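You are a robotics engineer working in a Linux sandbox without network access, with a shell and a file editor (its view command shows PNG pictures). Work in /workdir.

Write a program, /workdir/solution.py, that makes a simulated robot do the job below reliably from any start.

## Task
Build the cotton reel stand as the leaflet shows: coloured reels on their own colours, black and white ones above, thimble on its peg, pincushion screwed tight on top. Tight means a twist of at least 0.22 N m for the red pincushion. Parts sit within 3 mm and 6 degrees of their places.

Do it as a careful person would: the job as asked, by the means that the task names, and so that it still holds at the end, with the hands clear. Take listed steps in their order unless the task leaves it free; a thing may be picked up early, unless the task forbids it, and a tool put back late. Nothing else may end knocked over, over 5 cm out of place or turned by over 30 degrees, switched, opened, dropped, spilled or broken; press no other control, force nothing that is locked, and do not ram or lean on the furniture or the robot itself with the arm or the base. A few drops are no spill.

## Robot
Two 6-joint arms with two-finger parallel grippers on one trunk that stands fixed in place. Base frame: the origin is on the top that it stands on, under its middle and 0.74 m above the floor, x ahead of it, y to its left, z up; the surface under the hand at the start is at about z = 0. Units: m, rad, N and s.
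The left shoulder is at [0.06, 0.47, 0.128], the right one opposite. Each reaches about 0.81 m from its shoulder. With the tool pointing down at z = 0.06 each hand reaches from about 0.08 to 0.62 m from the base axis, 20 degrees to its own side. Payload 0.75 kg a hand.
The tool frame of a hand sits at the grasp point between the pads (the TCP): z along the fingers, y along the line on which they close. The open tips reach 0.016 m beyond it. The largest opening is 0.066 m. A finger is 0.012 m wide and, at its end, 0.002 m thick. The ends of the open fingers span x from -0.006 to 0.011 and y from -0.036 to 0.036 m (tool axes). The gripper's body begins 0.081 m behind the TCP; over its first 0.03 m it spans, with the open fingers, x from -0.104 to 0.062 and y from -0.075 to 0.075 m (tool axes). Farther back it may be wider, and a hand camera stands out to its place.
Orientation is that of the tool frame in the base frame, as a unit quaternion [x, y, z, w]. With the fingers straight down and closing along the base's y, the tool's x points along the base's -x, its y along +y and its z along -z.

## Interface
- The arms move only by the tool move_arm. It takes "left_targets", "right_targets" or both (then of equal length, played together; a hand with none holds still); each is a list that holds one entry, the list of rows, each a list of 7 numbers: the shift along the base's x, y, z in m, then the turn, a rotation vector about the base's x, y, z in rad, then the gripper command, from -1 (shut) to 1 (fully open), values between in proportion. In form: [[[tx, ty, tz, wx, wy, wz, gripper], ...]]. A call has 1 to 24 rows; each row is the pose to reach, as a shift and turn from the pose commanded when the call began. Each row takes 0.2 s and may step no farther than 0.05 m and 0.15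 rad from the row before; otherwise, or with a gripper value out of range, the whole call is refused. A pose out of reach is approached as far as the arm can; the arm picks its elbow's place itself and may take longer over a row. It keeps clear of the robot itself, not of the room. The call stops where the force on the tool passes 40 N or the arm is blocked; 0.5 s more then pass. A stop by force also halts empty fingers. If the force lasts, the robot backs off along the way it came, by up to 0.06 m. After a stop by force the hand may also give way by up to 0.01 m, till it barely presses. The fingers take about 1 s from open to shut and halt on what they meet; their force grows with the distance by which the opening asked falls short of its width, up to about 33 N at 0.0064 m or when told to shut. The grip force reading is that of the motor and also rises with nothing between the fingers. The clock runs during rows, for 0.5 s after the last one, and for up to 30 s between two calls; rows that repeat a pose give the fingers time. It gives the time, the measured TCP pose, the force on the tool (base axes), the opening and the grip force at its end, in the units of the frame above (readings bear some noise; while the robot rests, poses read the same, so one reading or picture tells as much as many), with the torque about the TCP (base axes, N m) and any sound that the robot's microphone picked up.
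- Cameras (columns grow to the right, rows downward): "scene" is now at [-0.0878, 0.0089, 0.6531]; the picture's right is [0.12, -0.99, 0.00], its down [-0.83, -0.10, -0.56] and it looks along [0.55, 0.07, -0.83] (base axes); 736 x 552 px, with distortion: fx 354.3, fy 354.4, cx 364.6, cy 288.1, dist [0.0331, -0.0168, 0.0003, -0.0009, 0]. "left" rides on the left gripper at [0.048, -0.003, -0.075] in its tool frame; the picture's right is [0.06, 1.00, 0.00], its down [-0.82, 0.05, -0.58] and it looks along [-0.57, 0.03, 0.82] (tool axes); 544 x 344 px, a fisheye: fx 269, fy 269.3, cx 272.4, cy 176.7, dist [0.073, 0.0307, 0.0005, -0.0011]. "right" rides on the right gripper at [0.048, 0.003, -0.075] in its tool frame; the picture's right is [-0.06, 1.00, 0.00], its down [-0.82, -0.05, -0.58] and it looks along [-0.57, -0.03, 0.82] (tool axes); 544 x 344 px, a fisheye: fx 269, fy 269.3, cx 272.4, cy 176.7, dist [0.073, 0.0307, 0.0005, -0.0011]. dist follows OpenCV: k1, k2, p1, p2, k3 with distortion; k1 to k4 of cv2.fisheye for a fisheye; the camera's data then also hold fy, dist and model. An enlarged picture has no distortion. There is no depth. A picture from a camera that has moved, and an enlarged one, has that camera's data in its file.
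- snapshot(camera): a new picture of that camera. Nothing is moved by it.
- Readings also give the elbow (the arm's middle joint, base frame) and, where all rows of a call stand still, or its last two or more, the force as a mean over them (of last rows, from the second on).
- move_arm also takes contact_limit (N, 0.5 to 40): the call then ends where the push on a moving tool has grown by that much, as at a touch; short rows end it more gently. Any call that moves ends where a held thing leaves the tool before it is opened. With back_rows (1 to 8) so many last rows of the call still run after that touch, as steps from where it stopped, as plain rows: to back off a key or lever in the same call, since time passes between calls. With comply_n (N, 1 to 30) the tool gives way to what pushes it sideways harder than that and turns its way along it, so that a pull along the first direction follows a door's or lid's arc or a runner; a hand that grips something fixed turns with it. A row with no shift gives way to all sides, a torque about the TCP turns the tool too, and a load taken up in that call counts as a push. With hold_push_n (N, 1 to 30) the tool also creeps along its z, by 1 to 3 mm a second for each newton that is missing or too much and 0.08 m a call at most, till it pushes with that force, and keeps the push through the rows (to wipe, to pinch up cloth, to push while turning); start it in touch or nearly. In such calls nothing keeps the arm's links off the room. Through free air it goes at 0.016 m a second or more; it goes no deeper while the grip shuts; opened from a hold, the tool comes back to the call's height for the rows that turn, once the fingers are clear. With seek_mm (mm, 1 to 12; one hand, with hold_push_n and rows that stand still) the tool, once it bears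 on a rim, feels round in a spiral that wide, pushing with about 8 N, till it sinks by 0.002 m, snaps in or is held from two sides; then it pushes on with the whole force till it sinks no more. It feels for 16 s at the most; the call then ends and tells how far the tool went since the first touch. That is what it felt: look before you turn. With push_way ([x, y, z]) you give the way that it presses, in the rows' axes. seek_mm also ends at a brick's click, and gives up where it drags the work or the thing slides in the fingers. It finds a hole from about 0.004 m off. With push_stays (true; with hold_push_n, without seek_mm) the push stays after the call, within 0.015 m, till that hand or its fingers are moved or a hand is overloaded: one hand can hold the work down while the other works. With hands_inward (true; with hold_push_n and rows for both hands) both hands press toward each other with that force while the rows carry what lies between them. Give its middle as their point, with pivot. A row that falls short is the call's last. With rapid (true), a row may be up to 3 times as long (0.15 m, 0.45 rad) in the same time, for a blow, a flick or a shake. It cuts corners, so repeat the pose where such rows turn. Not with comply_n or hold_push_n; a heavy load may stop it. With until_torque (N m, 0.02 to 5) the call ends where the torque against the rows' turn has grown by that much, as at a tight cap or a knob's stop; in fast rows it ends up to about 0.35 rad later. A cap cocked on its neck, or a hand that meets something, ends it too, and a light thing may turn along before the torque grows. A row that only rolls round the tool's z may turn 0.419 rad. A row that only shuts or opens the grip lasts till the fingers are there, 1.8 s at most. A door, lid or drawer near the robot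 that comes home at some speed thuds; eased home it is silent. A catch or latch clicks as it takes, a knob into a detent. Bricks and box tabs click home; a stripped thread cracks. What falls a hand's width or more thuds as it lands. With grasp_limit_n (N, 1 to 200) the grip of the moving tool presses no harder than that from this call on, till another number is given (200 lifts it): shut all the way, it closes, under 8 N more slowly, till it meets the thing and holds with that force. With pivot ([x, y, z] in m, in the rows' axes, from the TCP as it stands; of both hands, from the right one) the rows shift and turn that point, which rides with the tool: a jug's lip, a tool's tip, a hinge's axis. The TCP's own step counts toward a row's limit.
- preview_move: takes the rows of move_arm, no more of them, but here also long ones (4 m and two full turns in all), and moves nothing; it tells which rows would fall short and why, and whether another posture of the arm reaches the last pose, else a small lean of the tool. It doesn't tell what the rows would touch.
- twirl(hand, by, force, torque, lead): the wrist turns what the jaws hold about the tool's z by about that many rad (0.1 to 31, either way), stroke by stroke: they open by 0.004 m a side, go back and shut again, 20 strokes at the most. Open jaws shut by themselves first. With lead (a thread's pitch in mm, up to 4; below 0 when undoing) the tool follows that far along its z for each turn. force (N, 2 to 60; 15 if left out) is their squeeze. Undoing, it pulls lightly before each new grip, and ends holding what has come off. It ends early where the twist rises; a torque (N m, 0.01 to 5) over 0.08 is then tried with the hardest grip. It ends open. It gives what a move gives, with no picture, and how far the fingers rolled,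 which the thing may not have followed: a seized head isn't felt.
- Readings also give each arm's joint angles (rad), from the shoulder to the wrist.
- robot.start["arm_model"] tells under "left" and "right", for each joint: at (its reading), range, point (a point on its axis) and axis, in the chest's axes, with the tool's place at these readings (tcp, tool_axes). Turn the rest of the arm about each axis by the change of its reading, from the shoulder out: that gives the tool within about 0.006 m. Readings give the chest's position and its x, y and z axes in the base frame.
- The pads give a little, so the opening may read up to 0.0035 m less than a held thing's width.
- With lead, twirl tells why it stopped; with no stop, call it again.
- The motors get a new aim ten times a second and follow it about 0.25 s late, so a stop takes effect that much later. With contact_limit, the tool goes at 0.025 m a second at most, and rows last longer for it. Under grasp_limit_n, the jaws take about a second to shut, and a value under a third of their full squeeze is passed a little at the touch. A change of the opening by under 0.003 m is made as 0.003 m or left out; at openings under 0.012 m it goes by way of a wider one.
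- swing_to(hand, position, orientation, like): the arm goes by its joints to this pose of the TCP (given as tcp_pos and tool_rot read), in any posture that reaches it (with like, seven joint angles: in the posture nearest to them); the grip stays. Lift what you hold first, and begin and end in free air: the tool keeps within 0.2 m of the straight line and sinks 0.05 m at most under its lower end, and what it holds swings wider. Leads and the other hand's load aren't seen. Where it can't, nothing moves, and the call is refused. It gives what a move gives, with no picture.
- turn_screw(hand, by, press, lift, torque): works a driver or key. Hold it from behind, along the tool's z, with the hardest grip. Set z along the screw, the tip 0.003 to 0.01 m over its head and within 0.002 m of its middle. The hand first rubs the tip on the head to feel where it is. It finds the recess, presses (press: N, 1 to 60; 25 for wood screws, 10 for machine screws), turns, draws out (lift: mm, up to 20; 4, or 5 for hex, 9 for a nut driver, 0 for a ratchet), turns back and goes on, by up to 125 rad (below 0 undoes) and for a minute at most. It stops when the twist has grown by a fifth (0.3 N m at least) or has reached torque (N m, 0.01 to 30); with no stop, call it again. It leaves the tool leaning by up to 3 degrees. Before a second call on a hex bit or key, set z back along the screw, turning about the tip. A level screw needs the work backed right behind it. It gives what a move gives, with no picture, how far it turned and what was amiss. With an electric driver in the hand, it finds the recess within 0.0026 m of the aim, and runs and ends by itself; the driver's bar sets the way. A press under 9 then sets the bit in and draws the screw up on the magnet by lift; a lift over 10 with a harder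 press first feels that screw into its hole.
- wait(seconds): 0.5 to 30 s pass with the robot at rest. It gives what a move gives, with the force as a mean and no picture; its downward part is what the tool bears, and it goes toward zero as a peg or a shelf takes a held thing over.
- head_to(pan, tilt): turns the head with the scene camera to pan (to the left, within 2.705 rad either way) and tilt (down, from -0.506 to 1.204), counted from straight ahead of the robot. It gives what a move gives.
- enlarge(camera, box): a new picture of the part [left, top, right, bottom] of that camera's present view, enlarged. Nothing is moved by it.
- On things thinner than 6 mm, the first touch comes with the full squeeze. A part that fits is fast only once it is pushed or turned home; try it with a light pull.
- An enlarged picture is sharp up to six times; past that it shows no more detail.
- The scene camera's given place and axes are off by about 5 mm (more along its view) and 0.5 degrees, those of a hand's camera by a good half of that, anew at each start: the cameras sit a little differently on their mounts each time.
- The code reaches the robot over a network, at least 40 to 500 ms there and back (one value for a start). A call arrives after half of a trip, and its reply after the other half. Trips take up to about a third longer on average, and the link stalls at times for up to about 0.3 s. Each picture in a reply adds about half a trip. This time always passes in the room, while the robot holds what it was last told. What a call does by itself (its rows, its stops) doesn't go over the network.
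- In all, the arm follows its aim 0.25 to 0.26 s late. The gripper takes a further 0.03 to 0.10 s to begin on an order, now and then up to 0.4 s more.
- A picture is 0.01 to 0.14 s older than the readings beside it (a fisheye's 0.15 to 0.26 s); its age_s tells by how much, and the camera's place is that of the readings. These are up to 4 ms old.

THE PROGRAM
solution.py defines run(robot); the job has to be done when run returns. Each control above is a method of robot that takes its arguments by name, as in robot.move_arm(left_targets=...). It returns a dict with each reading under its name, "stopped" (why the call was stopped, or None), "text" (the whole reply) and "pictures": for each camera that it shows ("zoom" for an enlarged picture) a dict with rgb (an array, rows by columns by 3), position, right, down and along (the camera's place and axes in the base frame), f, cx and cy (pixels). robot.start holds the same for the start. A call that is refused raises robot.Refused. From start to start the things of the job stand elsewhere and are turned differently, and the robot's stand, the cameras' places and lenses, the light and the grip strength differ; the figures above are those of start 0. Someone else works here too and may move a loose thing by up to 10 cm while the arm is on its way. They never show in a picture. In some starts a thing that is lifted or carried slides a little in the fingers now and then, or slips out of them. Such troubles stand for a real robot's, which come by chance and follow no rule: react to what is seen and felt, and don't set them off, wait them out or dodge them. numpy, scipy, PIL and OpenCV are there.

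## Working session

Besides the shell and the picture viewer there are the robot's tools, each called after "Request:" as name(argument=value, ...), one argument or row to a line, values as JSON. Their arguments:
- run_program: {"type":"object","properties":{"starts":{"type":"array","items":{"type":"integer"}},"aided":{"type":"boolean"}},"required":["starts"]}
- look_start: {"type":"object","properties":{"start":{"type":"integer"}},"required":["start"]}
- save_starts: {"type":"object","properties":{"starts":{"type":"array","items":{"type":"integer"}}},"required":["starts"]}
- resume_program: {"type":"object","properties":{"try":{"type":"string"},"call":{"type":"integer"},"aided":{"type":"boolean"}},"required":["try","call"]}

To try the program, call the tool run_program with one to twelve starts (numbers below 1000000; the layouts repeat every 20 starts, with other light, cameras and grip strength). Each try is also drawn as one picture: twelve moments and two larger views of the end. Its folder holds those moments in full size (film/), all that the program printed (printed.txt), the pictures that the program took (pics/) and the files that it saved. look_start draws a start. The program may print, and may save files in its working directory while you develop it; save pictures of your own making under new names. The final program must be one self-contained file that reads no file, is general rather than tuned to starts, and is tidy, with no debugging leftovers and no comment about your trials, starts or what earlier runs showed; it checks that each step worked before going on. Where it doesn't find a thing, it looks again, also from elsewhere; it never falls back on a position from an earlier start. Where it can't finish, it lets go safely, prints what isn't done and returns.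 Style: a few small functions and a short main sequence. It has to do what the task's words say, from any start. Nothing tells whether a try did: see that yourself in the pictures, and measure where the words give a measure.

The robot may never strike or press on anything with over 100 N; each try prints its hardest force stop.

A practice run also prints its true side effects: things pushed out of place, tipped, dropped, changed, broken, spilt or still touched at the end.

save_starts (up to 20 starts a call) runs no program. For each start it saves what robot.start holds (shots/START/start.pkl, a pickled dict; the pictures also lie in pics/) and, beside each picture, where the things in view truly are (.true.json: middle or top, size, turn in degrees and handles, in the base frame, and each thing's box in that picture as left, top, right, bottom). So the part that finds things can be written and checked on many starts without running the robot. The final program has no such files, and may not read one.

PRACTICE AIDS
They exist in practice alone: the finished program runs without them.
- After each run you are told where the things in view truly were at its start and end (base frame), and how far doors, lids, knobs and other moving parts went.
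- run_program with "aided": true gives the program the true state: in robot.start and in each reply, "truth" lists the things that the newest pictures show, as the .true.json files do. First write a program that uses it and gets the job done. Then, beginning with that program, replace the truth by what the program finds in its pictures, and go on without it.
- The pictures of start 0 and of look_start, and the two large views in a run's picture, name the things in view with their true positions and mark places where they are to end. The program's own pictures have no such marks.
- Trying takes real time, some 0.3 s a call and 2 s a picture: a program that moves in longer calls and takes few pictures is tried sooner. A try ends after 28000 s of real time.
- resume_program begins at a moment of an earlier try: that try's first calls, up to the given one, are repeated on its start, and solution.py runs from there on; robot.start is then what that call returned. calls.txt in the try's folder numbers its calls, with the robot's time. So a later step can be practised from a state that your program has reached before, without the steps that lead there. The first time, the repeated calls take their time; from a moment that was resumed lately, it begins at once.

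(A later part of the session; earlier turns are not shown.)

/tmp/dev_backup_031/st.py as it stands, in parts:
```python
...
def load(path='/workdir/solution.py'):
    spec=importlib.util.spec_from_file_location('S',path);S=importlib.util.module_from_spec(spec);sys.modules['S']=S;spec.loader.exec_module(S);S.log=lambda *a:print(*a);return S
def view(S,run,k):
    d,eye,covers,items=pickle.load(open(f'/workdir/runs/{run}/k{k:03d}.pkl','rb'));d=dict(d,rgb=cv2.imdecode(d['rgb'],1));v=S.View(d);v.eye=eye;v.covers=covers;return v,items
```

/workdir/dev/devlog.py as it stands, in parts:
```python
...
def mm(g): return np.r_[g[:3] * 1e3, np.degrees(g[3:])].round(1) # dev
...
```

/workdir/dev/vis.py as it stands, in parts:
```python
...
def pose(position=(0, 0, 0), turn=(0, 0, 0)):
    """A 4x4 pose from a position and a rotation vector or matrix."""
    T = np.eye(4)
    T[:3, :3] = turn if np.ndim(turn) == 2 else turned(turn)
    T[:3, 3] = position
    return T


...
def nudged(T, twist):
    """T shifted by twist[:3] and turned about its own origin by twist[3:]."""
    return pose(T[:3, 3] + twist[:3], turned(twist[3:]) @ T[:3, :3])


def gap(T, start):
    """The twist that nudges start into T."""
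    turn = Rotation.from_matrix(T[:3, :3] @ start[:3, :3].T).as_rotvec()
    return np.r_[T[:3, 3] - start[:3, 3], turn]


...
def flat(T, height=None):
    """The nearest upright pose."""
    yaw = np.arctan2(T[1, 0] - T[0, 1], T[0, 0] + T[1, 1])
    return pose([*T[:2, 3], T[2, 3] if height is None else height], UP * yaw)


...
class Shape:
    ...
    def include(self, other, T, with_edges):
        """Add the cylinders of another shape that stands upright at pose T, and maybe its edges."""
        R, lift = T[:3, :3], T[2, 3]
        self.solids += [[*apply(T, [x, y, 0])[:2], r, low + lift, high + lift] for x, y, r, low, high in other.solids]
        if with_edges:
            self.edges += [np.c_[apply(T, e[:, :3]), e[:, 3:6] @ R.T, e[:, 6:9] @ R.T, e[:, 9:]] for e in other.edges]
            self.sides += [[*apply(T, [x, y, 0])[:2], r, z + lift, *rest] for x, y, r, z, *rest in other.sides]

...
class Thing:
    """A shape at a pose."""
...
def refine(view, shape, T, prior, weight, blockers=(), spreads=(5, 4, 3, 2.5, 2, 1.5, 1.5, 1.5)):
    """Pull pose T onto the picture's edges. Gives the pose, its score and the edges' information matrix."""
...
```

View /tmp/a.png

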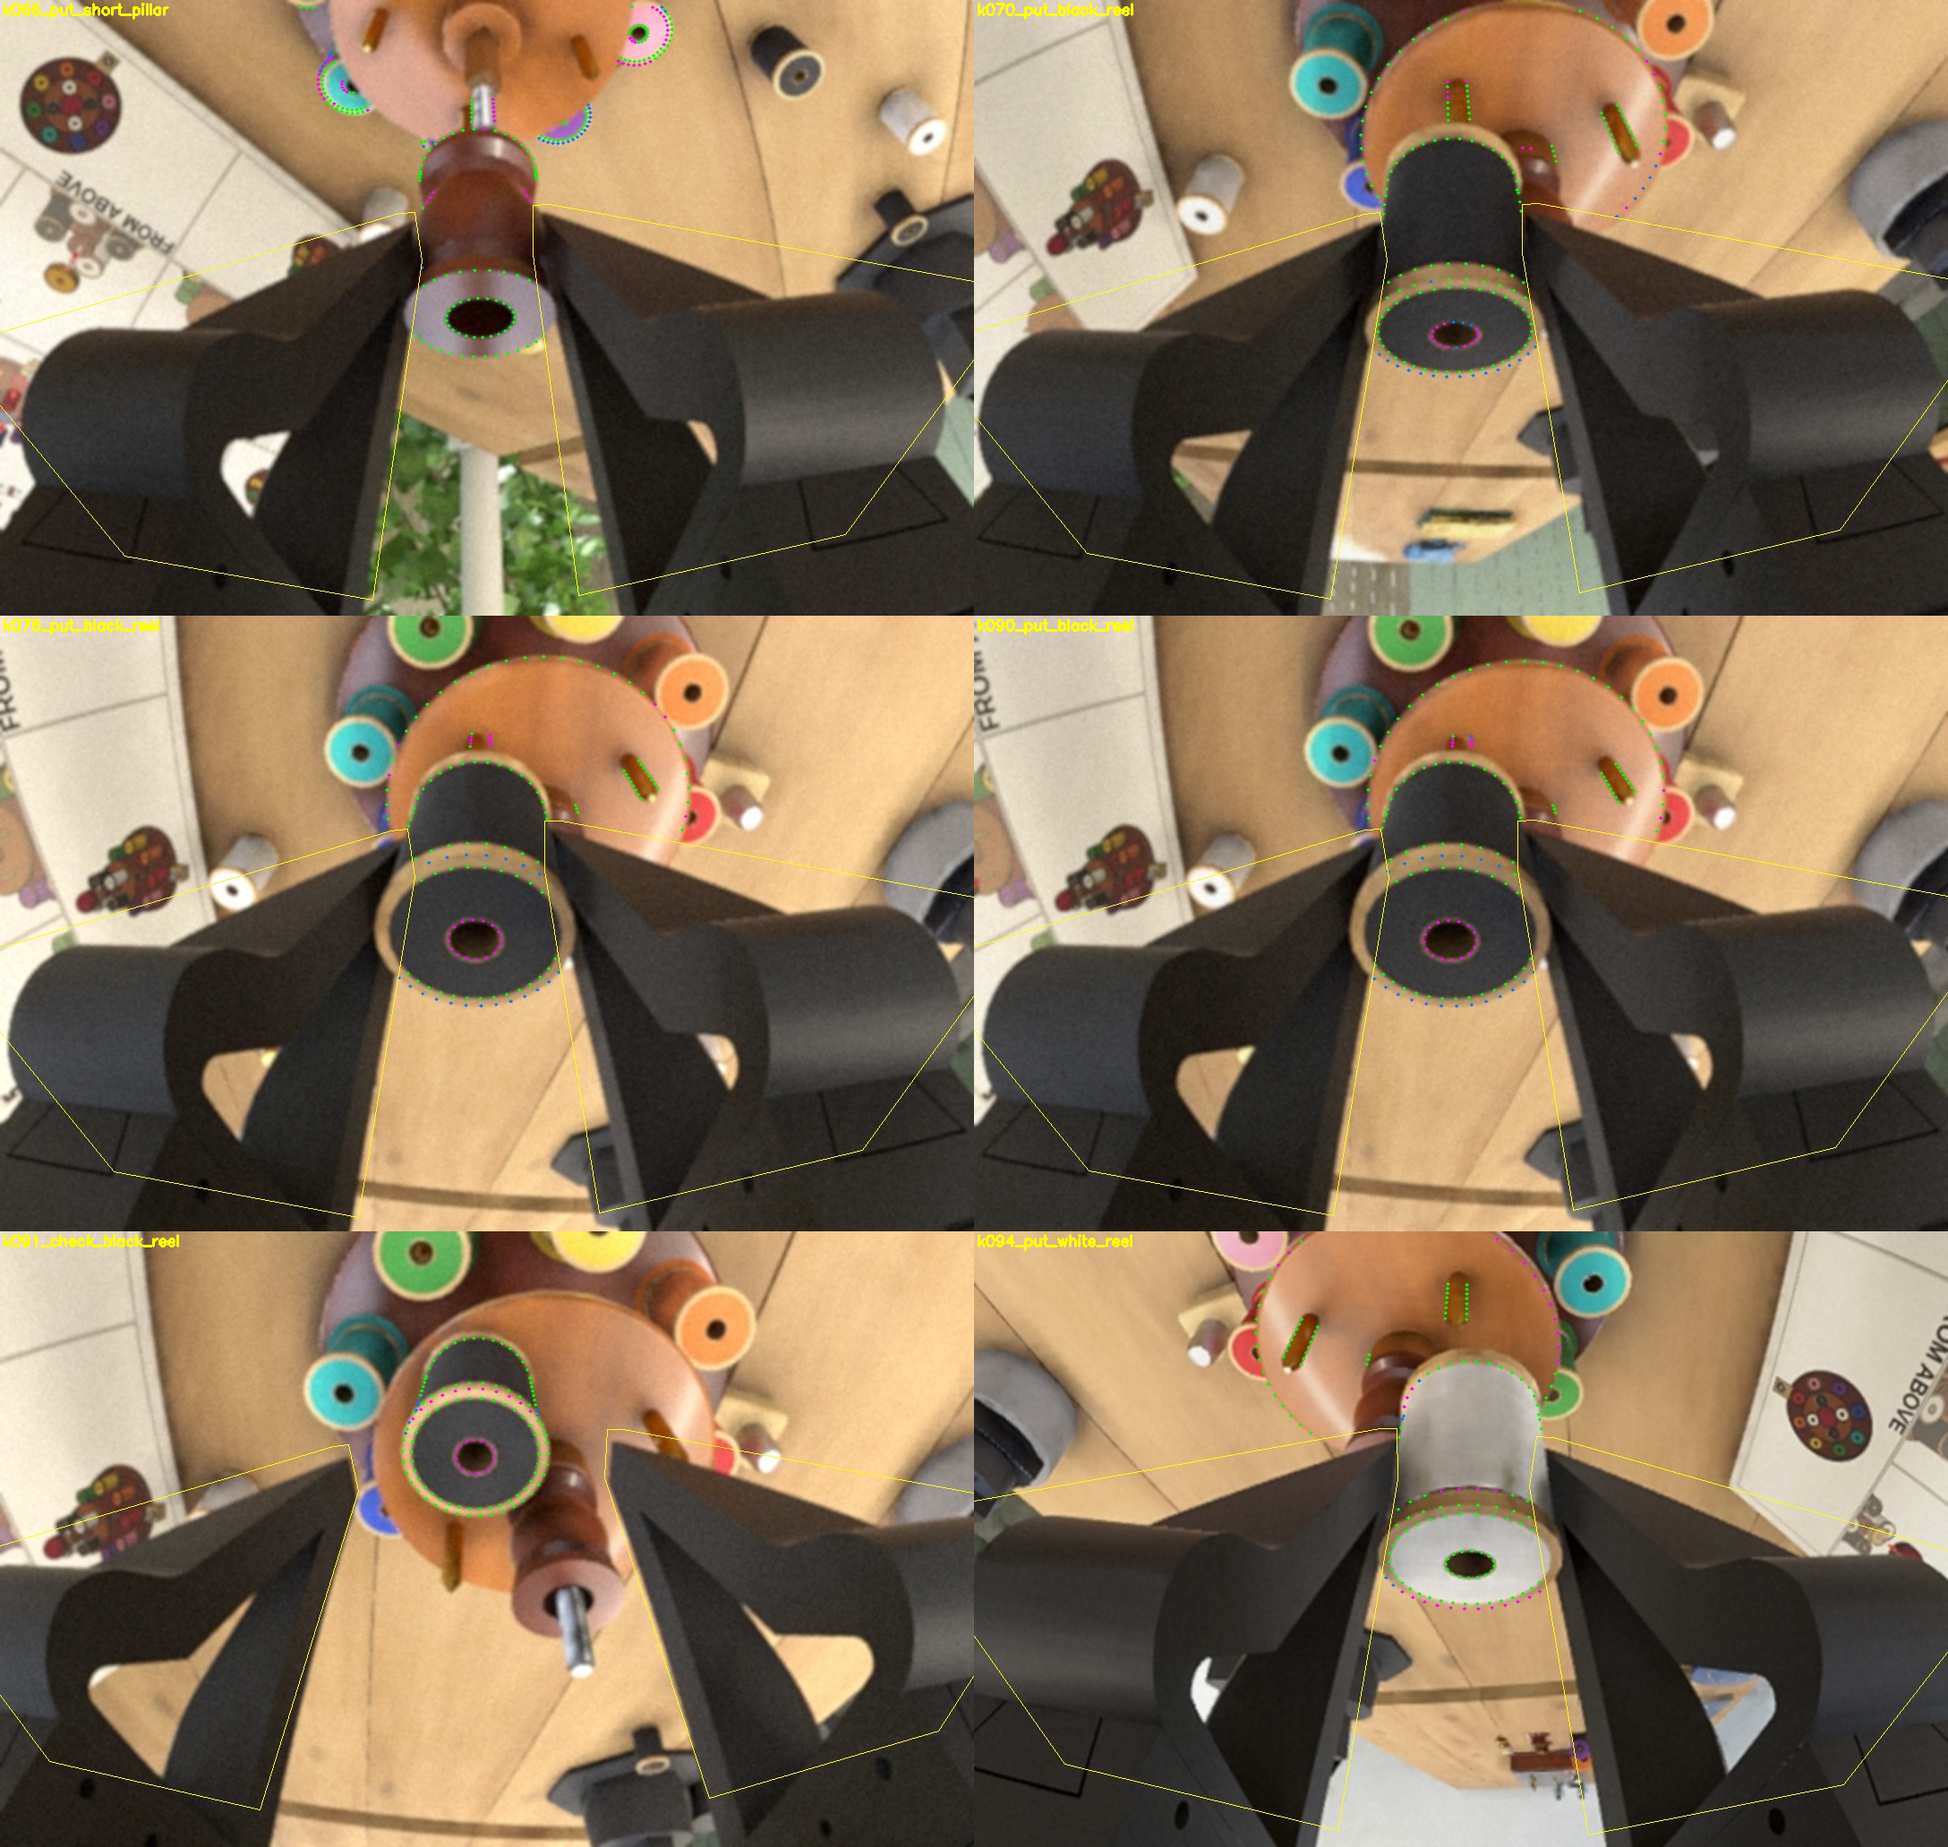

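```bash
cd /workdir && cat dev/devlog.py | head -70; cat dev/st.py; ls runs/034_start83 | grep -v -E "^k|^state" | head; ls runs/034_start83/*.pkl | head -5
```

```text
import time as _time # dev
_T0 = _time.time() # dev
_N = [0] # dev
PREVIEW = False # dev
def log(*a): # dev
    np.set_printoptions(precision=2, suppress=True, linewidth=250) # dev
    with open('log.txt', 'a') as f: print('%4d' % (_time.time() - _T0), *['%.2f' % x if isinstance(x, (float, np.floating)) else x for x in a], file=f) # dev
def mm(g): return np.r_[g[:3] * 1e3, np.degrees(g[3:])].round(1) # dev
def keep(name, view, items): # dev
    import pickle # dev
    _N[0] += 1 # dev
    im = np.ascontiguousarray(np.asarray(view.data['rgb'])[:, :, ::-1]); k = 2 if im.shape[1] < 600 else 1 # dev
    im = cv2.resize(im, None, fx=k, fy=k, interpolation=cv2.INTER_CUBIC) # dev
    for shape, T, bl in items: # dev
        P, px, n, st = visible_edges(view, shape, T, bl) # dev
        if len(px): # dev
            for p, o, g in zip(px, *edge_offsets(view, px, n, st, 1.5)): # dev
                cv2.circle(im, tuple(np.round(((p + .5) * k - .5) * 16).astype(int)), 20, (0, 255, 0) if g > .3 and abs(o) < 1.2 else (255, 0, 255) if g > .3 else (255, 120, 0), -1, cv2.LINE_AA, 4) # dev
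    for h in view.covers: cv2.polylines(im, [np.round(np.clip(h, -5000, 5000) * k).astype(np.int32)], True, (0, 255, 255)) # dev
    cv2.imwrite('k%03d_%s.jpg' % (_N[0], name.replace(' ', '_')), im) # dev
    d = dict(view.data); d['rgb'] = cv2.imencode('.png', np.asarray(d['rgb']))[1] # dev
    pickle.dump((d, view.eye, view.covers, [(getattr(s, 'name', ''), T, [(b.kind.name, b.pose) for b in bl]) for s, T, bl in items]), open('k%03d.pkl' % _N[0], 'wb')) # dev
    return 'k%03d' % _N[0] # dev
class Counted: # dev
    def __init__(s, robot): s.r, s.n, s.start, s.Refused = robot, 0, robot.start, robot.Refused # dev
    def __getattr__(s, name): # dev
        def call(**k): # dev
            if name == 'move_arm' and PREVIEW: # dev
                s.n += 1; t = s.r.preview_move(**{a: b for a, b in k.items() if 'targets' in a})['text'] # dev
                if 'every row' not in t: log('PREVIEW', s.n, t) # dev
            s.n += 1; r = getattr(s.r, name)(**k) # dev
            if r.get('stopped'): log('STOP', s.n, name, r['stopped']) # dev
            m = [l for l in r.get('text', '').split('\n') if 'sound' in l.lower() or 'microphone' in l.lower()] # dev
            if m: log('SOUND', s.n, m) # dev
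            m = [l for l in r.get('text', '').split('\n') if name == 'move_arm' and l and not l.startswith(('left_', 'right_', 'chest', 'head', 'time_s', 'stopped')) and 'allow a turn' not in l] # dev
            if m: log('TEXT', s.n, m) # dev
            return r # dev
        return call # dev
def _pickler(base, f, robot): # dev
    G = {k: v for k, v in globals().items() if isinstance(v, type) and v.__module__ == View.__module__} # dev
    G.update({'kind ' + k.name: k for k in [FOOT, LEAFLET] + [s.kind for s in STEPS]}, robot=robot) # dev
    ids = {id(v): k for k, v in G.items()} # dev
    class P(base): # dev
        def persistent_id(s, o): return ids.get(id(o)) # dev
        def persistent_load(s, k): return G[k] # dev
    return P(f) # dev
def save_state(cell, i): # dev
    import pickle # dev
    if type(cell.robot.r).__name__ != 'R': # dev
        m = cell.first_tones; cell.first_tones = None # dev
        if 'first_data' in vars(cell): pickle.dump(dict(vars(cell).pop('first_data')), open('first.pkl', 'wb')) # dev
        if cell.scene: cell.scene.data = dict(cell.scene.data, rgb=None) # dev
        for a in cell.arms: a.reply = {k: v for k, v in a.reply.items() if k not in ('pictures', 'truth')} # dev
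        import os; name = 'state%02d.pkl' % i # dev
        with open('state%02d_%d.pkl' % (i, cell.robot.n) if os.path.exists(name) else name, 'wb') as f: _pickler(pickle.Pickler, f, cell.robot).dump(cell) # dev
        cell.first_tones = m # dev
    log('== step', i, 'call', cell.robot.n) # dev
def load_state(robot, path): # dev
    import pickle # dev
    with open(path, 'rb') as f: cell = _pickler(pickle.Unpickler, f, robot).load() # dev
    import os # dev
    d = pickle.load(open(os.path.dirname(path) + '/first.pkl', 'rb')); cell.first_tones = Overview([View(d)]).tones # dev
    for a in cell.arms: a.__dict__.setdefault('shunned', []); a.__dict__.setdefault('adrift', True) # dev
    cell.__dict__.setdefault('vain', []) # dev
    cell.stand.kind.floor = FOOT_TOP # dev
    if TIER in cell.bases: cell.bases[TIER].kind.floor = .008 # dev
    cell.steps = [s for s in STEPS[len(STEPS) - len(cell.steps):]] if hasattr(cell, 'steps') else [] # dev
    return cell # dev
"""helpers to load a saved dev state offline with the built solution"""
import sys,os,pickle,glob,importlib.util,numpy as np,cv2
np.set_printoptions(precision=3,suppress=True,linewidth=200)
def load(path='/workdir/solution.py'):
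    spec=importlib.util.spec_from_file_location('S',path);S=importlib.util.module_from_spec(spec);sys.modules['S']=S;spec.loader.exec_module(S);S.log=lambda *a:print(*a);return S
def view(S,run,k):
    d,eye,covers,items=pickle.load(open(f'/workdir/runs/{run}/k{k:03d}.pkl','rb'));d=dict(d,rgb=cv2.imdecode(d['rgb'],1));v=S.View(d);v.eye=eye;v.covers=covers;return v,items
calls.txt
film
film.png
first.pkl
log.txt
pics
printed.txt
solution.py
runs/034_start83/first.pkl
runs/034_start83/k001.pkl
runs/034_start83/k002.pkl
runs/034_start83/k003.pkl
runs/034_start83/k004.pkl
```

```bash
cd /workdir && cat dev/vis.py
```

```text
"""Builds the cotton reel stand.

Everything is found by fitting its outline to pictures. The head's camera maps the table, and each arm is calibrated
against the stand's foot. Part by part, a hand then picks, lines up with the peg as its own camera sees it, lowers and
checks. Last, the pincushion is turned down in strokes till the wrist feels it tight. Units: m, rad, N.
"""
import contextlib
import copy
import itertools
from functools import cached_property

import cv2
import numpy as np
from scipy.optimize import linear_sum_assignment
from scipy.spatial.transform import Rotation

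UP = np.array([0.0, 0.0, 1.0])


# ---------------------------------------------------------------- poses

def turned(vector):
    return cv2.Rodrigues(np.array(vector, float))[0]


def pose(position=(0, 0, 0), turn=(0, 0, 0)):
    """A 4x4 pose from a position and a rotation vector or matrix."""
    T = np.eye(4)
    T[:3, :3] = turn if np.ndim(turn) == 2 else turned(turn)
    T[:3, 3] = position
    return T


def inverse(T):
    return np.linalg.inv(T)


def apply(T, points):
    return np.asarray(points) @ T[:3, :3].T + T[:3, 3]


def nudged(T, twist):
    """T shifted by twist[:3] and turned about its own origin by twist[3:]."""
    return pose(T[:3, 3] + twist[:3], turned(twist[3:]) @ T[:3, :3])


def gap(T, start):
    """The twist that nudges start into T."""
    turn = Rotation.from_matrix(T[:3, :3] @ start[:3, :3].T).as_rotvec()
    return np.r_[T[:3, 3] - start[:3, 3], turn]


def raised(T, height):
    return pose(UP * height) @ T


def flat(T, height=None):
    """The nearest upright pose."""
    yaw = np.arctan2(T[1, 0] - T[0, 1], T[0, 0] + T[1, 1])
    return pose([*T[:2, 3], T[2, 3] if height is None else height], UP * yaw)


def unit(v):
    return v / (np.linalg.norm(v, axis=-1, keepdims=True) + 1e-12)


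# ---------------------------------------------------------------- pictures

class View:
    """A picture and its camera; eye is the camera's pose, which may be corrected later."""

    def __init__(self, picture):
        self.data = picture
        axes = np.array([picture['right'], picture['down'], picture['along']], float).T
        self.read = pose(picture['position'], Rotation.from_matrix(axes).as_matrix())
        self.eye = self.read.copy()
        self.size = np.array(picture['rgb'].shape[1::-1])
        self.covers = []

    @cached_property
    def rgb(self):
        return cv2.GaussianBlur(self.data['rgb'].astype(np.float32), (0, 0), 0.8)

    def pixels(self, points):
        d, local = self.data, apply(inverse(self.eye), points)
        xy = local[..., :2] / np.maximum(local[..., 2:], 1e-3)
        r = np.linalg.norm(xy, axis=-1, keepdims=True) + 1e-9
        if d.get('model') == 'fisheye':
            a = np.arctan(r)
            xy = xy / r * a * np.polyval([*d['dist'][::-1], 1], a * a)
        elif d.get('model') == 'radial':
            xy = xy * np.polyval([*d['dist'][1::-1], 1], np.minimum(r * r, 2))
        return xy * [d['f'], d.get('fy', d['f'])] + [d['cx'] - 0.5, d['cy'] - 0.5]

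    def colours(self, pixels):
        flat = pixels.reshape(len(pixels), -1, 2).astype(np.float32)
        found = cv2.remap(self.rgb, flat, None, cv2.INTER_LINEAR, borderMode=cv2.BORDER_REPLICATE)
        return found.reshape(pixels.shape[:-1] + (3,))

    def shows(self, pixels):
        inside = ((pixels > 3) & (pixels < self.size - 4)).all(axis=-1)
        for hull in self.covers:
            edge = np.roll(hull, -1, axis=0) - hull
            offset = pixels[..., None, :] - hull
            inside &= (edge[:, 0] * offset[..., 1] < edge[:, 1] * offset[..., 0]).any(axis=-1)
        return inside


def tone(rgb):
    """Log colour with the brightness played down, so that steps hardly depend on the light."""
    level = np.log(np.asarray(rgb, np.float32) + 12)
    level -= 0.73 * level.mean(axis=-1, keepdims=True)
    return 1.5 * level


# ---------------------------------------------------------------- shapes

class Shape:
    """Edges to look for (with the colours inside and outside of each) and cylinders that hide things."""

    def __init__(self):
        self.edges, self.sides, self.solids, self.square = [], [], [], False

    def add(self, points, inward, inside, outside):
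        step = np.zeros(3) if outside is None else unit(tone(inside) - tone(outside))
        along = unit(np.gradient(points, axis=0))
        self.edges.append(np.hstack(np.broadcast_arrays(points, along, inward, step)))

    def ring(self, r, z, inside=None, outside=None, at=(0, 0), count=36, slope=0):
        """A level circle; slope is how steeply the surface rises from it on the inside."""
        angle = np.arange(-1, count + 1) * 2 * np.pi / count
        out = np.c_[np.cos(angle), np.sin(angle), 0 * angle]
        self.add(r * out + [*at, z], slope * UP - out, inside, outside)
        self.edges[-1] = self.edges[-1][1:-1]

    def line(self, start, end, inward, inside=None, outside=None, count=8):
        self.add(np.linspace(start, end, count), np.array(inward, float), inside, outside)

    def side(self, low, high, inside=None, outside=None, at=(0, 0), count=8):
        """The outline of a cone between (radius, height) low and high."""
        step = np.zeros(3) if outside is None else unit(tone(inside) - tone(outside))
        slope = (high[0] - low[0]) / (high[1] - low[1])
        self.sides += [[*at, r, z, slope, sign, *step] for r, z in np.linspace(low, high, count) for sign in (-1, 1)]

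    def solid(self, r, low, high, at=(0, 0)):
        self.solids.append([*at, r, low, high])

    def include(self, other, T, with_edges):
        """Add the cylinders of another shape that stands upright at pose T, and maybe its edges."""
        R, lift = T[:3, :3], T[2, 3]
        self.solids += [[*apply(T, [x, y, 0])[:2], r, low + lift, high + lift] for x, y, r, low, high in other.solids]
        if with_edges:
            self.edges += [np.c_[apply(T, e[:, :3]), e[:, 3:6] @ R.T, e[:, 6:9] @ R.T, e[:, 9:]] for e in other.edges]
            self.sides += [[*apply(T, [x, y, 0])[:2], r, z + lift, *rest] for x, y, r, z, *rest in other.sides]

    def outline(self, eye):
        """Rows of point, tangent, inward direction and colour step, as seen from eye."""
        rows = list(self.edges)
        if self.sides:
            table = np.array(self.sides)
            x, y, r, z, slope, sign = table[:, :6].T
            touch = (r - slope * (z - eye[2])) / np.hypot(eye[0] - x, eye[1] - y)
            angle = np.arctan2(eye[1] - y, eye[0] - x) + sign * np.arccos(np.clip(touch, -1, 1))
            out = np.c_[np.cos(angle), np.sin(angle), 0 * angle]
            points = np.c_[x, y, z] + r[:, None] * out
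            rows.append(np.c_[points, unit(UP + slope[:, None] * out), -out, table[:, 6:]][abs(touch) < 1])
        return np.vstack(rows)

    def hides(self, points, eye, swell=0.0):
        if not self.solids:
            return np.zeros(len(points), bool)
        x, y, r, low, high = np.array(self.solids).T[..., None]
        way = eye - points + 1e-9
        dx, dy = points[:, 0] - x, points[:, 1] - y
        ends = np.sort([(low - swell - points[:, 2]) / way[:, 2], (high + swell - points[:, 2]) / way[:, 2]], axis=0)
        t = np.clip(-(dx * way[:, 0] + dy * way[:, 1]) / (way[:, 0] ** 2 + way[:, 1] ** 2 + 1e-12),
                    np.maximum(ends[0], 0), ends[1])
        crossed = np.hypot(dx + t * way[:, 0], dy + t * way[:, 1]) < r + swell
        return (crossed & (ends[1] > 0) & (ends[0] < 1)).any(axis=0)


class Thing:
    """A shape at a pose."""

    def __init__(self, kind, T):
        self.kind, self.pose = kind, T

    def middle(self):
        return apply(self.pose, UP * self.kind.height / 2)

    def hides(self, points, view):
        back = inverse(self.pose)
        return self.kind.hides(apply(back, points), apply(back, view.eye[:3, 3]), 0.001)

    def posts(self):
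        """Upright cylinders that contain it, as rows of x, y, radius and top."""
        x, y, r, low, high = np.array(self.kind.solids).T
        lean = np.linalg.norm(self.pose[:2, 2])
        levels = np.linspace(high, low, 1 if lean < 0.1 else 4)
        tops = [apply(self.pose, np.c_[x, y, z]) + np.outer(lean * r, UP) for z in levels]
        return np.vstack([np.insert(top, 2, r, axis=1) for top in tops])


# ---------------------------------------------------------------- fitting shapes to pictures

def visible_edges(view, shape, T, blockers=()):
    """Points, pixels, outward normals and colour steps of the edges that the view can show."""
    eye = apply(inverse(T), view.eye[:3, 3])
    rows = shape.outline(eye)
    points = apply(T, rows[:, :3])
    pixels = view.pixels(points)
    keep = view.shows(pixels) & ~shape.hides(rows[:, :3], eye, -0.0002)
    for other in blockers:
        keep &= ~other.hides(points, view)
    along = unit(view.pixels(apply(T, rows[:, :3] + 1e-4 * rows[:, 3:6])) - pixels)
    normals = along[:, ::-1] * [1, -1]
    inward = view.pixels(apply(T, rows[:, :3] + 1e-4 * rows[:, 6:9])) - pixels
    normals *= np.where((normals * inward).sum(axis=1) > 0, -1, 1)[:, None]
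    return points[keep], pixels[keep], normals[keep], rows[keep, 9:]


def edge_match(inner, outer, steps):
    """0 to 1: how much a pair of tones looks like the edge that is looked for."""
    change = inner - outer
    size = np.linalg.norm(change, axis=-1) + 1e-6
    agree = np.where(steps.any(axis=-1), (change * steps).sum(axis=-1) / size, 0.6)
    return size ** 2 / (size ** 2 + 0.12 ** 2) * np.clip(0.25 + 0.9 * agree, 0, 1) ** 1.5


def edge_offsets(view, pixels, normals, steps, spread):
    """For each edge point, how far along its normal the likeliest edge lies, and how good that is."""
    reach = int(2.5 * spread) + 3
    s = np.arange(-reach, reach + 1)
    strip = view.colours(pixels[:, None] + s[:, None] * normals[:, None])
    tones = tone(strip)
    slope = np.linalg.norm(strip[:, 2:] - strip[:, :-2], axis=-1)
    before, here, after = slope[:, :-2], slope[:, 1:-1], slope[:, 2:]
    good = edge_match(tones[:, :-4], tones[:, 4:], steps[:, None]) * ((here >= before) & (here > after))
    good *= 0.6 + 0.4 * here / (here.max(axis=1, keepdims=True) + 1e-6)
    place = s[2:-2] + 0.5 * (before - after) / np.minimum(before - 2 * here + after, -1e-6)
    best = np.arange(len(good)), np.argmax(good * np.exp(-0.5 * (s[2:-2] / spread) ** 2), axis=1)
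    return np.where(good[best] > 0, place[best], 0), good[best]


def refine(view, shape, T, prior, weight, blockers=(), spreads=(5, 4, 3, 2.5, 2, 1.5, 1.5, 1.5)):
    """Pull pose T onto the picture's edges. Gives the pose, its score and the edges' information matrix."""
    score, information = 0.0, np.zeros((6, 6))
    for spread in spreads:
        points, pixels, normals, steps = visible_edges(view, shape, T, blockers)
        if len(points) < 12:
            return T, 0.0, np.zeros((6, 6))
        offsets, good = edge_offsets(view, pixels, normals, steps, spread)
        moved = view.pixels(points[:, None] + 1e-5 * np.eye(3)) - pixels[:, None]
        pull = (moved * normals[:, None]).sum(axis=-1) / 1e-5
        J = np.c_[pull, np.cross(points - T[:3, 3], pull)]
        twist = np.zeros(6)
        for _ in range(3):
            w = good / (1 + ((offsets - J @ twist) / (0.6 * spread)) ** 2) ** 2 / spread ** 2
            information = J.T @ (J * w[:, None])
            twist = np.linalg.solve(information + weight, J.T @ (w * offsets) + weight @ gap(prior, T))
        T = nudged(T, twist)
        score = np.sum(good * np.exp(-0.5 * ((offsets - J @ twist) / 1.2) ** 2)) / (len(good) + 10)
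    return T, score, information


def coarse_shifts(view, shape, T, reach, blockers=(), count=3):
    """The few shifts of the whole outline, within reach pixels, that match the picture best."""
    _, pixels, normals, steps = visible_edges(view, shape, T, blockers)
    if len(pixels) < 12:
        return []
    some = slice(None, None, len(pixels) // 130 + 1)
    pixels, normals, steps = pixels[some, None], normals[some, None], steps[some, None]
    stride = max(1.5, reach / 20)
    line = np.arange(-reach, reach + stride, stride)
    shifts = np.stack(np.meshgrid(line, line), axis=-1).reshape(-1, 2)
    inner, outer = (tone(view.colours(pixels + shifts + k * (1 + stride) * normals)) for k in (-1, 1))
    scores = edge_match(inner, outer, steps).mean(axis=0).reshape(len(line), -1).astype(np.float32)
    peaks = np.flatnonzero(scores == cv2.dilate(scores, np.ones((5, 5))))
    return shifts[peaks[np.argsort(-scores.ravel()[peaks])[:count]]]


def locate(view, shape, prior, spread, reach, blockers=()):
    """Find a shape near its expected pose. spread: the prior's deviations; reach: search radius in metres."""
    weight = np.diag(1 / np.square(spread))
    middle = apply(prior, shape.outline(np.ones(3))[:, :3].mean(axis=0))
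    scale = apply(inverse(view.eye), middle)[2] / view.data['f']
    shifts = [np.zeros(2), *coarse_shifts(view, shape, prior, reach / scale, blockers)]
    yaws = [0, -spread[5], spread[5]] if shape.square else [0]
    starts = [nudged(prior, np.r_[view.eye[:3, :2] @ shift * scale, 0, 0, yaw]) for shift in shifts for yaw in yaws]
    return max((refine(view, shape, T, prior, weight, blockers) for T in starts), key=lambda fit: fit[1])
```

```bash
cd /workdir && cat dev/parts.py
```

```text
from kin import *


# ---------------------------------------------------------------- the kit

WOOD, RIM, PAPER = (165, 130, 85), (205, 165, 110), (205, 200, 185)
MAHOGANY, CHERRY, HOLE, BRASS = (105, 58, 48), (155, 88, 48), (40, 22, 14), (120, 75, 25)
GOLD, SILVER, STEEL, CRIMSON, CUP = (225, 185, 80), (200, 200, 200), (135, 125, 118), (140, 30, 55), (95, 60, 30)
THREADS = {'yellow': (223, 195, 60), 'green': (80, 155, 65), 'teal': (58, 180, 165), 'blue': (62, 87, 177),
           'purple': (140, 77, 166), 'pink': (224, 152, 170), 'red': (210, 55, 57), 'orange': (223, 130, 60),
           'white': (227, 222, 215), 'black': (60, 58, 56)}
SPOTS = {colour: 0.074 * np.array([np.cos(k * np.pi / 4), np.sin(k * np.pi / 4)])
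         for k, colour in enumerate(list(THREADS)[:8])}
TIER_PEGS = [(0.026, 0.026), (-0.026, 0.026), (-0.026, -0.026), (0.026, -0.026)]
THIMBLE_PEG = (0, -0.12)
FOOT_TOP, PEG_TOP, WASHER_TOP, ROD_TOP, THREAD = 0.022, 0.054, 0.163, 0.174, 0.004


class Kind(Shape):
    """A sort of thing. face: radius and height of its clearest circle; grip: the height at which it is held;
    pad: where that point then lies in the tool frame; floor: the height of its top, if things can lie on it."""

    def __init__(self, name, colour, radius, height, face=None, grip=0.0):
        super().__init__()
        self.name, self.colour, self.radius, self.height, self.face, self.grip = name, colour, radius, height, face, grip
        self.width, self.flips, self.rests, self.pad = 2 * radius, False, [pose()], np.array([0.004, 0, 0.008])
        self.floor = None

    def coloured(self, r, z, spread):
        """Say where its colour shows best and how much that varies."""
        angle = np.arange(12) * np.pi / 6
        self.patch, self.colour_spread = np.c_[r * np.cos(angle), r * np.sin(angle), np.full(12, z)], spread

    def topples(self, flips):
        """Say that it can lie on its side, and whether its two ends are alike."""
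        self.flips = flips
        self.rests.append(pose([-self.height / 2, 0, self.width / 2], [0, np.pi / 2, 0]))

    @cached_property
    def turns(self):
        """The turns that leave it as it is."""
        spins = [pose(turn=UP * spin) for spin in np.radians(range(0, 360, 90 if self.square else 15))]
        return spins + [pose(UP * self.height, [0, np.pi, 0]) @ spin for spin in spins if self.flips]

    def outline(self, eye):
        if not self.flips or eye[2] > self.height / 2:
            return super().outline(eye)
        rows = super().outline(eye * [1, 1, -1] + UP * self.height) * ([1, 1, -1] * 3 + [1, 1, 1])
        rows[:, 2] += self.height
        return rows


def make_foot():
    foot = Kind('foot', MAHOGANY, 0.1, PEG_TOP)
    foot.floor = FOOT_TOP
    for colour, at in SPOTS.items():
        foot.ring(0.0184, FOOT_TOP, THREADS[colour], MAHOGANY, at, 28)
        foot.side((0.003, 0.025), (0.003, 0.046), at=at, count=4)
        foot.solid(0.003, 0, PEG_TOP - 0.002, at)
    foot.side((0.003, 0.155), (0.003, 0.171), count=8)
    foot.solid(0.098, 0, FOOT_TOP - 0.0005)
    foot.solid(0.0056, 0, 0.149)
    foot.solid(0.003, 0, ROD_TOP)
    foot.solid(0.024, 0, 0.02, THIMBLE_PEG)
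    foot.solid(0.006, 0, 0.038, THIMBLE_PEG)
    return foot


def make_reel(colour):
    label = np.array(THREADS[colour])
    reel = Kind(colour + ' reel', label, 0.016, 0.042, (0.0138, 0.042), 0.024)
    reel.coloured(0.009, 0.042, 0.2)
    reel.ring(0.0138, 0.042, label, RIM)
    reel.ring(0.0158, 0.042, RIM, WOOD)
    reel.ring(0.0042, 0.042, RIM if colour == 'black' else HOLE, label, count=16)
    reel.ring(0.0158, 0.0388, RIM, 0.6 * label)
    reel.ring(0.015, 0.0032, 0.6 * label, RIM)
    reel.side((0.015, 0.007), (0.015, 0.034), 0.6 * label, WOOD, count=10)
    reel.solid(0.0158, 0.0388, 0.042)
    reel.solid(0.015, 0, 0.042)
    reel.solid(0.0158, 0, 0.0032)
    reel.topples(flips=True)
    return reel


def make_pillar(name, height):
    pillar = Kind(name, MAHOGANY, 0.0135, height, (0.0062, height), height - 0.015)
    pillar.coloured(0.006, height / 3, 0.5)
    pillar.ring(0.00615, height, HOLE, MAHOGANY, count=24)
    pillar.ring(0.0134, height)
    pillar.ring(0.0134, 0, MAHOGANY, WOOD)
    for low, high in (((0.0134, 0.01), (0.0134, 0.09)), ((0.011, 0.3), (0.0131, 0.45)), ((0.0131, 0.47), (0.0131, 0.53)),
                      ((0.0131, 0.55), (0.011, 0.7)), ((0.0134, 0.91), (0.0134, 0.99))):
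        pillar.side(np.multiply(low, (1, height)), np.multiply(high, (1, height)), MAHOGANY, WOOD, count=4)
    for r, low, high in ((0.0134, 0, 0.1), (0.0105, 0, 1), (0.0128, 0.42, 0.58), (0.0134, 0.9, 1)):
        pillar.solid(r, low * height, high * height)
    pillar.topples(flips=True)
    return pillar


def make_tier():
    tier = Kind('tier', CHERRY, 0.056, 0.04, (0.0553, 0.0085), 0.021)
    tier.width, tier.square, tier.floor = 0.027, True, 0.008
    tier.coloured(0.045, 0.008, 0.5)
    tier.ring(0.0553, 0.0085, count=60)
    tier.ring(0.0133, 0.0237, count=30)
    tier.side((0.0134, 0.01), (0.0134, 0.022), count=5)
    tier.solid(0.0133, 0, 0.0237)
    tier.solid(0.0555, 0, 0.008)
    corners = np.c_[np.sign(TIER_PEGS) * 0.00426, np.full(4, 0.024)]
    for at, a, b in zip(TIER_PEGS, corners, np.roll(corners, 1, axis=0)):
        tier.line(0.85 * a + 0.15 * b, 0.15 * a + 0.85 * b, unit(-(a + b) * [1, 1, 0]), HOLE, CHERRY, 5)
        tier.side((0.003, 0.011), (0.003, 0.034), BRASS, CHERRY, at)
        tier.solid(0.003, 0, 0.038, at)
    return tier


def make_washer():
    washer = Kind('washer', GOLD, 0.017, 0.009, (0.016, 0.009), 0.0105)
    washer.coloured(0.01, 0.009, 0.5)
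    washer.ring(0.0034, 0.009, HOLE, GOLD, count=24)
    washer.ring(0.016, 0.009, count=48)
    washer.ring(0.017, 0.001, BRASS, WOOD)
    washer.solid(0.017, 0.001, 0.008)
    washer.topples(flips=True)
    return washer


def make_thimble():
    thimble = Kind('thimble', SILVER, 0.0095, 0.024, (0.006, 0.024), 0.0115)
    thimble.width, thimble.pad[2] = 0.018, 0.0115
    thimble.coloured(0.003, 0.024, 0.35)
    thimble.ring(0.006, 0.024, SILVER, STEEL)
    thimble.side((0.009, 0.005), (0.0082, 0.018), STEEL, WOOD, count=4)
    thimble.solid(0.0085, 0, 0.02)
    thimble.solid(0.006, 0, 0.024)
    thimble.topples(flips=False)
    return thimble


def make_cushion():
    cushion = Kind('pincushion', CRIMSON, 0.024, 0.042, (0.024, 0.0205), 0.017)
    cushion.pad[0] = 0
    cushion.coloured(0.012, 0.034, 0.3)
    cushion.ring(0.0236, 0.0197, CRIMSON, CUP, count=64, slope=3)
    cushion.side((0.0236, 0.011), (0.0236, 0.018), CUP, WOOD, count=2)
    angles = np.linspace(0, 1.5, 17)
    arc = np.c_[np.cos(angles), np.sin(angles)]
    bowl, dome = arc[::-1] * [0.0128, -0.0093] + [0.0108, 0.0093], arc * [0.0231, 0.0167] + [0, 0.0241]
    for curve, colour in ((bowl, CUP), (dome, CRIMSON)):
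        for low, high in zip(curve, curve[1:]):
            cushion.side((low + high) / 2, high, colour, WOOD, count=1)
            cushion.solid(min(low[0], high[0]), low[1], high[1])
    cushion.solid(0.0236, 0.0093, 0.0197)
    cushion.solid(0.0231, 0.0197, 0.0241)
    cushion.topples(flips=False)
    cushion.rests.append(pose(UP * 0.0215, [0, 1.92, 0]) @ pose(-UP * 0.021))
    return cushion


def make_leaflet():
    leaflet = Kind('leaflet', PAPER, 0.1, 0.26)
    corners = np.array([[0, 0.211, 0.003], [0, -0.211, 0.003], [0.152, -0.211, 0.264], [0.152, 0.211, 0.264]])
    for a, b in zip(corners, np.roll(corners, 1, axis=0)):
        leaflet.line(a, b, unit(corners.mean(axis=0) - (a + b) / 2), PAPER, WOOD, 30)
    for z in np.arange(0.03, 0.28, 0.035):
        for y in np.linspace(-0.18, 0.18, 10):
            leaflet.solid(0.04, 0, z, (0.58 * z + 0.03, y))
    return leaflet


FOOT, LEAFLET, TIER, WASHER = make_foot(), make_leaflet(), make_tier(), make_washer()
THIMBLE, CUSHION = make_thimble(), make_cushion()
LONG_PILLAR, SHORT_PILLAR = make_pillar('long pillar', 0.068), make_pillar('short pillar', 0.04)
REELS = {colour: make_reel(colour) for colour in THREADS}


class Step:
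    """A part's seat on the foot or tier, how far its peg or rod rises above that, and how high it waits to go on."""

    def __init__(self, kind, at, height, tip, base=FOOT):
        self.kind, self.seat, self.rise, self.base = kind, pose([*at, height]), tip - height, base
        self.hover = max(self.rise + (0.028 if base is TIER else 0.015), 0.035)


STEPS = [Step(THIMBLE, THIMBLE_PEG, FOOT_TOP, 0.038), Step(LONG_PILLAR, (0, 0), FOOT_TOP, ROD_TOP),
         *[Step(REELS[colour], at, FOOT_TOP, PEG_TOP) for colour, at in SPOTS.items()],
         Step(TIER, (0, 0), 0.09, ROD_TOP), Step(SHORT_PILLAR, (0, 0), 0.114, ROD_TOP),
         *[Step(REELS[colour], at, 0.008, 0.04, TIER) for colour, at in zip(['black', 'white'] * 2, TIER_PEGS)],
         Step(WASHER, (0, 0), 0.154, ROD_TOP), Step(CUSHION, (0, 0), WASHER_TOP + THREAD, ROD_TOP)]
```

```bash
cd /workdir && cat > /tmp/t_tier.py <<'EOF'
import sys; sys.path.insert(0,'/workdir/dev')
import st, numpy as np
S=st.load(); S.log=lambda *a:None
kinds={k.name:k for k in [S.FOOT,S.LEAFLET]+[s.kind for s in S.STEPS]}
run=sys.argv[1]
for k in map(int,sys.argv[2:]):
    v,items=st.view(S,run,k)
    name,T,bl=items[1]
    blockers=[S.Thing(kinds[n],P) for n,P in bl]
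    import copy
    tier=copy.deepcopy(S.TIER); tier.include(S.SHORT_PILLAR,S.pose([0,0,.024]),False)
    foot=[b for b in blockers if b.kind.name=='foot'][0]
    blockers=[b for b in blockers]
    prior=S.flat(foot.pose)@S.pose([0,0,.09])
    print(k,name,'fit vs foot',S.mm(S.gap(T,prior)))
    for lab,spread in (('tight',[0.001, 0.001, 0.0007, 0.003, 0.003, 0.035]),('tilt',[0.001, 0.001, 0.001, 0.03, 0.03, 0.08])):
        w=np.diag(1/np.square(spread))
        out=[]
        for yaw in range(-8,9,2):
            T0=S.nudged(prior,np.r_[0,0,0,0,0,np.radians(yaw)])
            F,s,_=S.refine(v,tier,T0,prior,w,blockers)
            out.append((round(float(s),2),S.mm(S.gap(F,prior))))
        out.sort(key=lambda o:-o[0])
        seen=[]
        for s,g in out:
            if not any(abs(g[5]-h[5])<.5 for h in seen): print('   ',lab,s,g); seen.append(g)
EOF
python3 /tmp/t_tier.py 034_start83 70 72 76 82 90 94 98 102 106 | cut -c1-150 | head -70
```

```text
70 tier fit vs foot [ 0.1 -1.1 -0.1  0.   0.   1.5]
    tight 0.53 [ 0.1 -1.1 -0.1  0.   0.   1.4]
    tilt 0.54 [-0.1 -0.8 -0.2  0.9  0.5  1.7]
72 tier fit vs foot [ 0.1 -1.1 -0.   0.   0.   2.7]
    tight 0.57 [ 0.  -1.   0.   0.   0.   2.8]
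    tight 0.47 [-0.3 -0.6 -0.   0.   0.   0.8]
    tilt 0.59 [-0.3 -0.7  0.2  0.5  0.5  3.3]
76 tier fit vs foot [-0.  -0.9 -0.1  0.   0.   1.1]
    tight 0.5 [-0.  -0.9 -0.1  0.   0.   1. ]
    tilt 0.57 [-0.  -0.7  0.1  0.6  0.5  3.8]
82 tier fit vs foot [-0.1 -1.1  0.   0.  -0.   0.6]
    tight 0.5 [-0.1 -1.1  0.   0.  -0.   0.6]
    tilt 0.58 [-0.1 -0.9  0.1  0.6  0.6  4.5]
90 tier fit vs foot [ 0.1 -1.  -0.   0.   0.   0.6]
    tight 0.5 [ 0.1 -0.9 -0.   0.   0.   0.6]
    tilt 0.58 [ 0.  -0.7  0.   0.6  0.5  4.1]
94 tier fit vs foot [-0.3  0.4  0.1 -0.  -0.   1.8]
    tight 0.54 [-0.5  0.1  0.1 -0.  -0.   1.5]
    tilt 0.55 [-0.2  0.1  0.3 -0.4 -0.4  1.8]
98 tier fit vs foot [ 0.1 -0.  -0.   0.  -0.   2.7]
    tight 0.43 [-0.   0.2 -0.1 -0.  -0.   2.8]
    tilt 0.44 [ 0.   0.2 -0.1 -0.4 -0.2  2.9]
102 tier fit vs foot [ 0.3 -0.  -0.   0.   0.   1.3]
    tight 0.21 [ 0.5 -0.   0.1  0.   0.   0.9]
    tilt 0.28 [-0.8  0.7  0.3 -0.2  0.5  3.2]
    tilt 0.24 [0.1 0.2 0.1 0.2 1.  1.2]Traceback (most recent call last):
  File "/tmp/t_tier.py", line 12, in <module>
    foot=[b for b in blockers if b.kind.name=='foot'][0]
         ~~~~~~~~~~~~~~~~~~~~~~~~~~~~~~~~~~~~~~~~~~~~^^^
IndexError: list index out of range
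```

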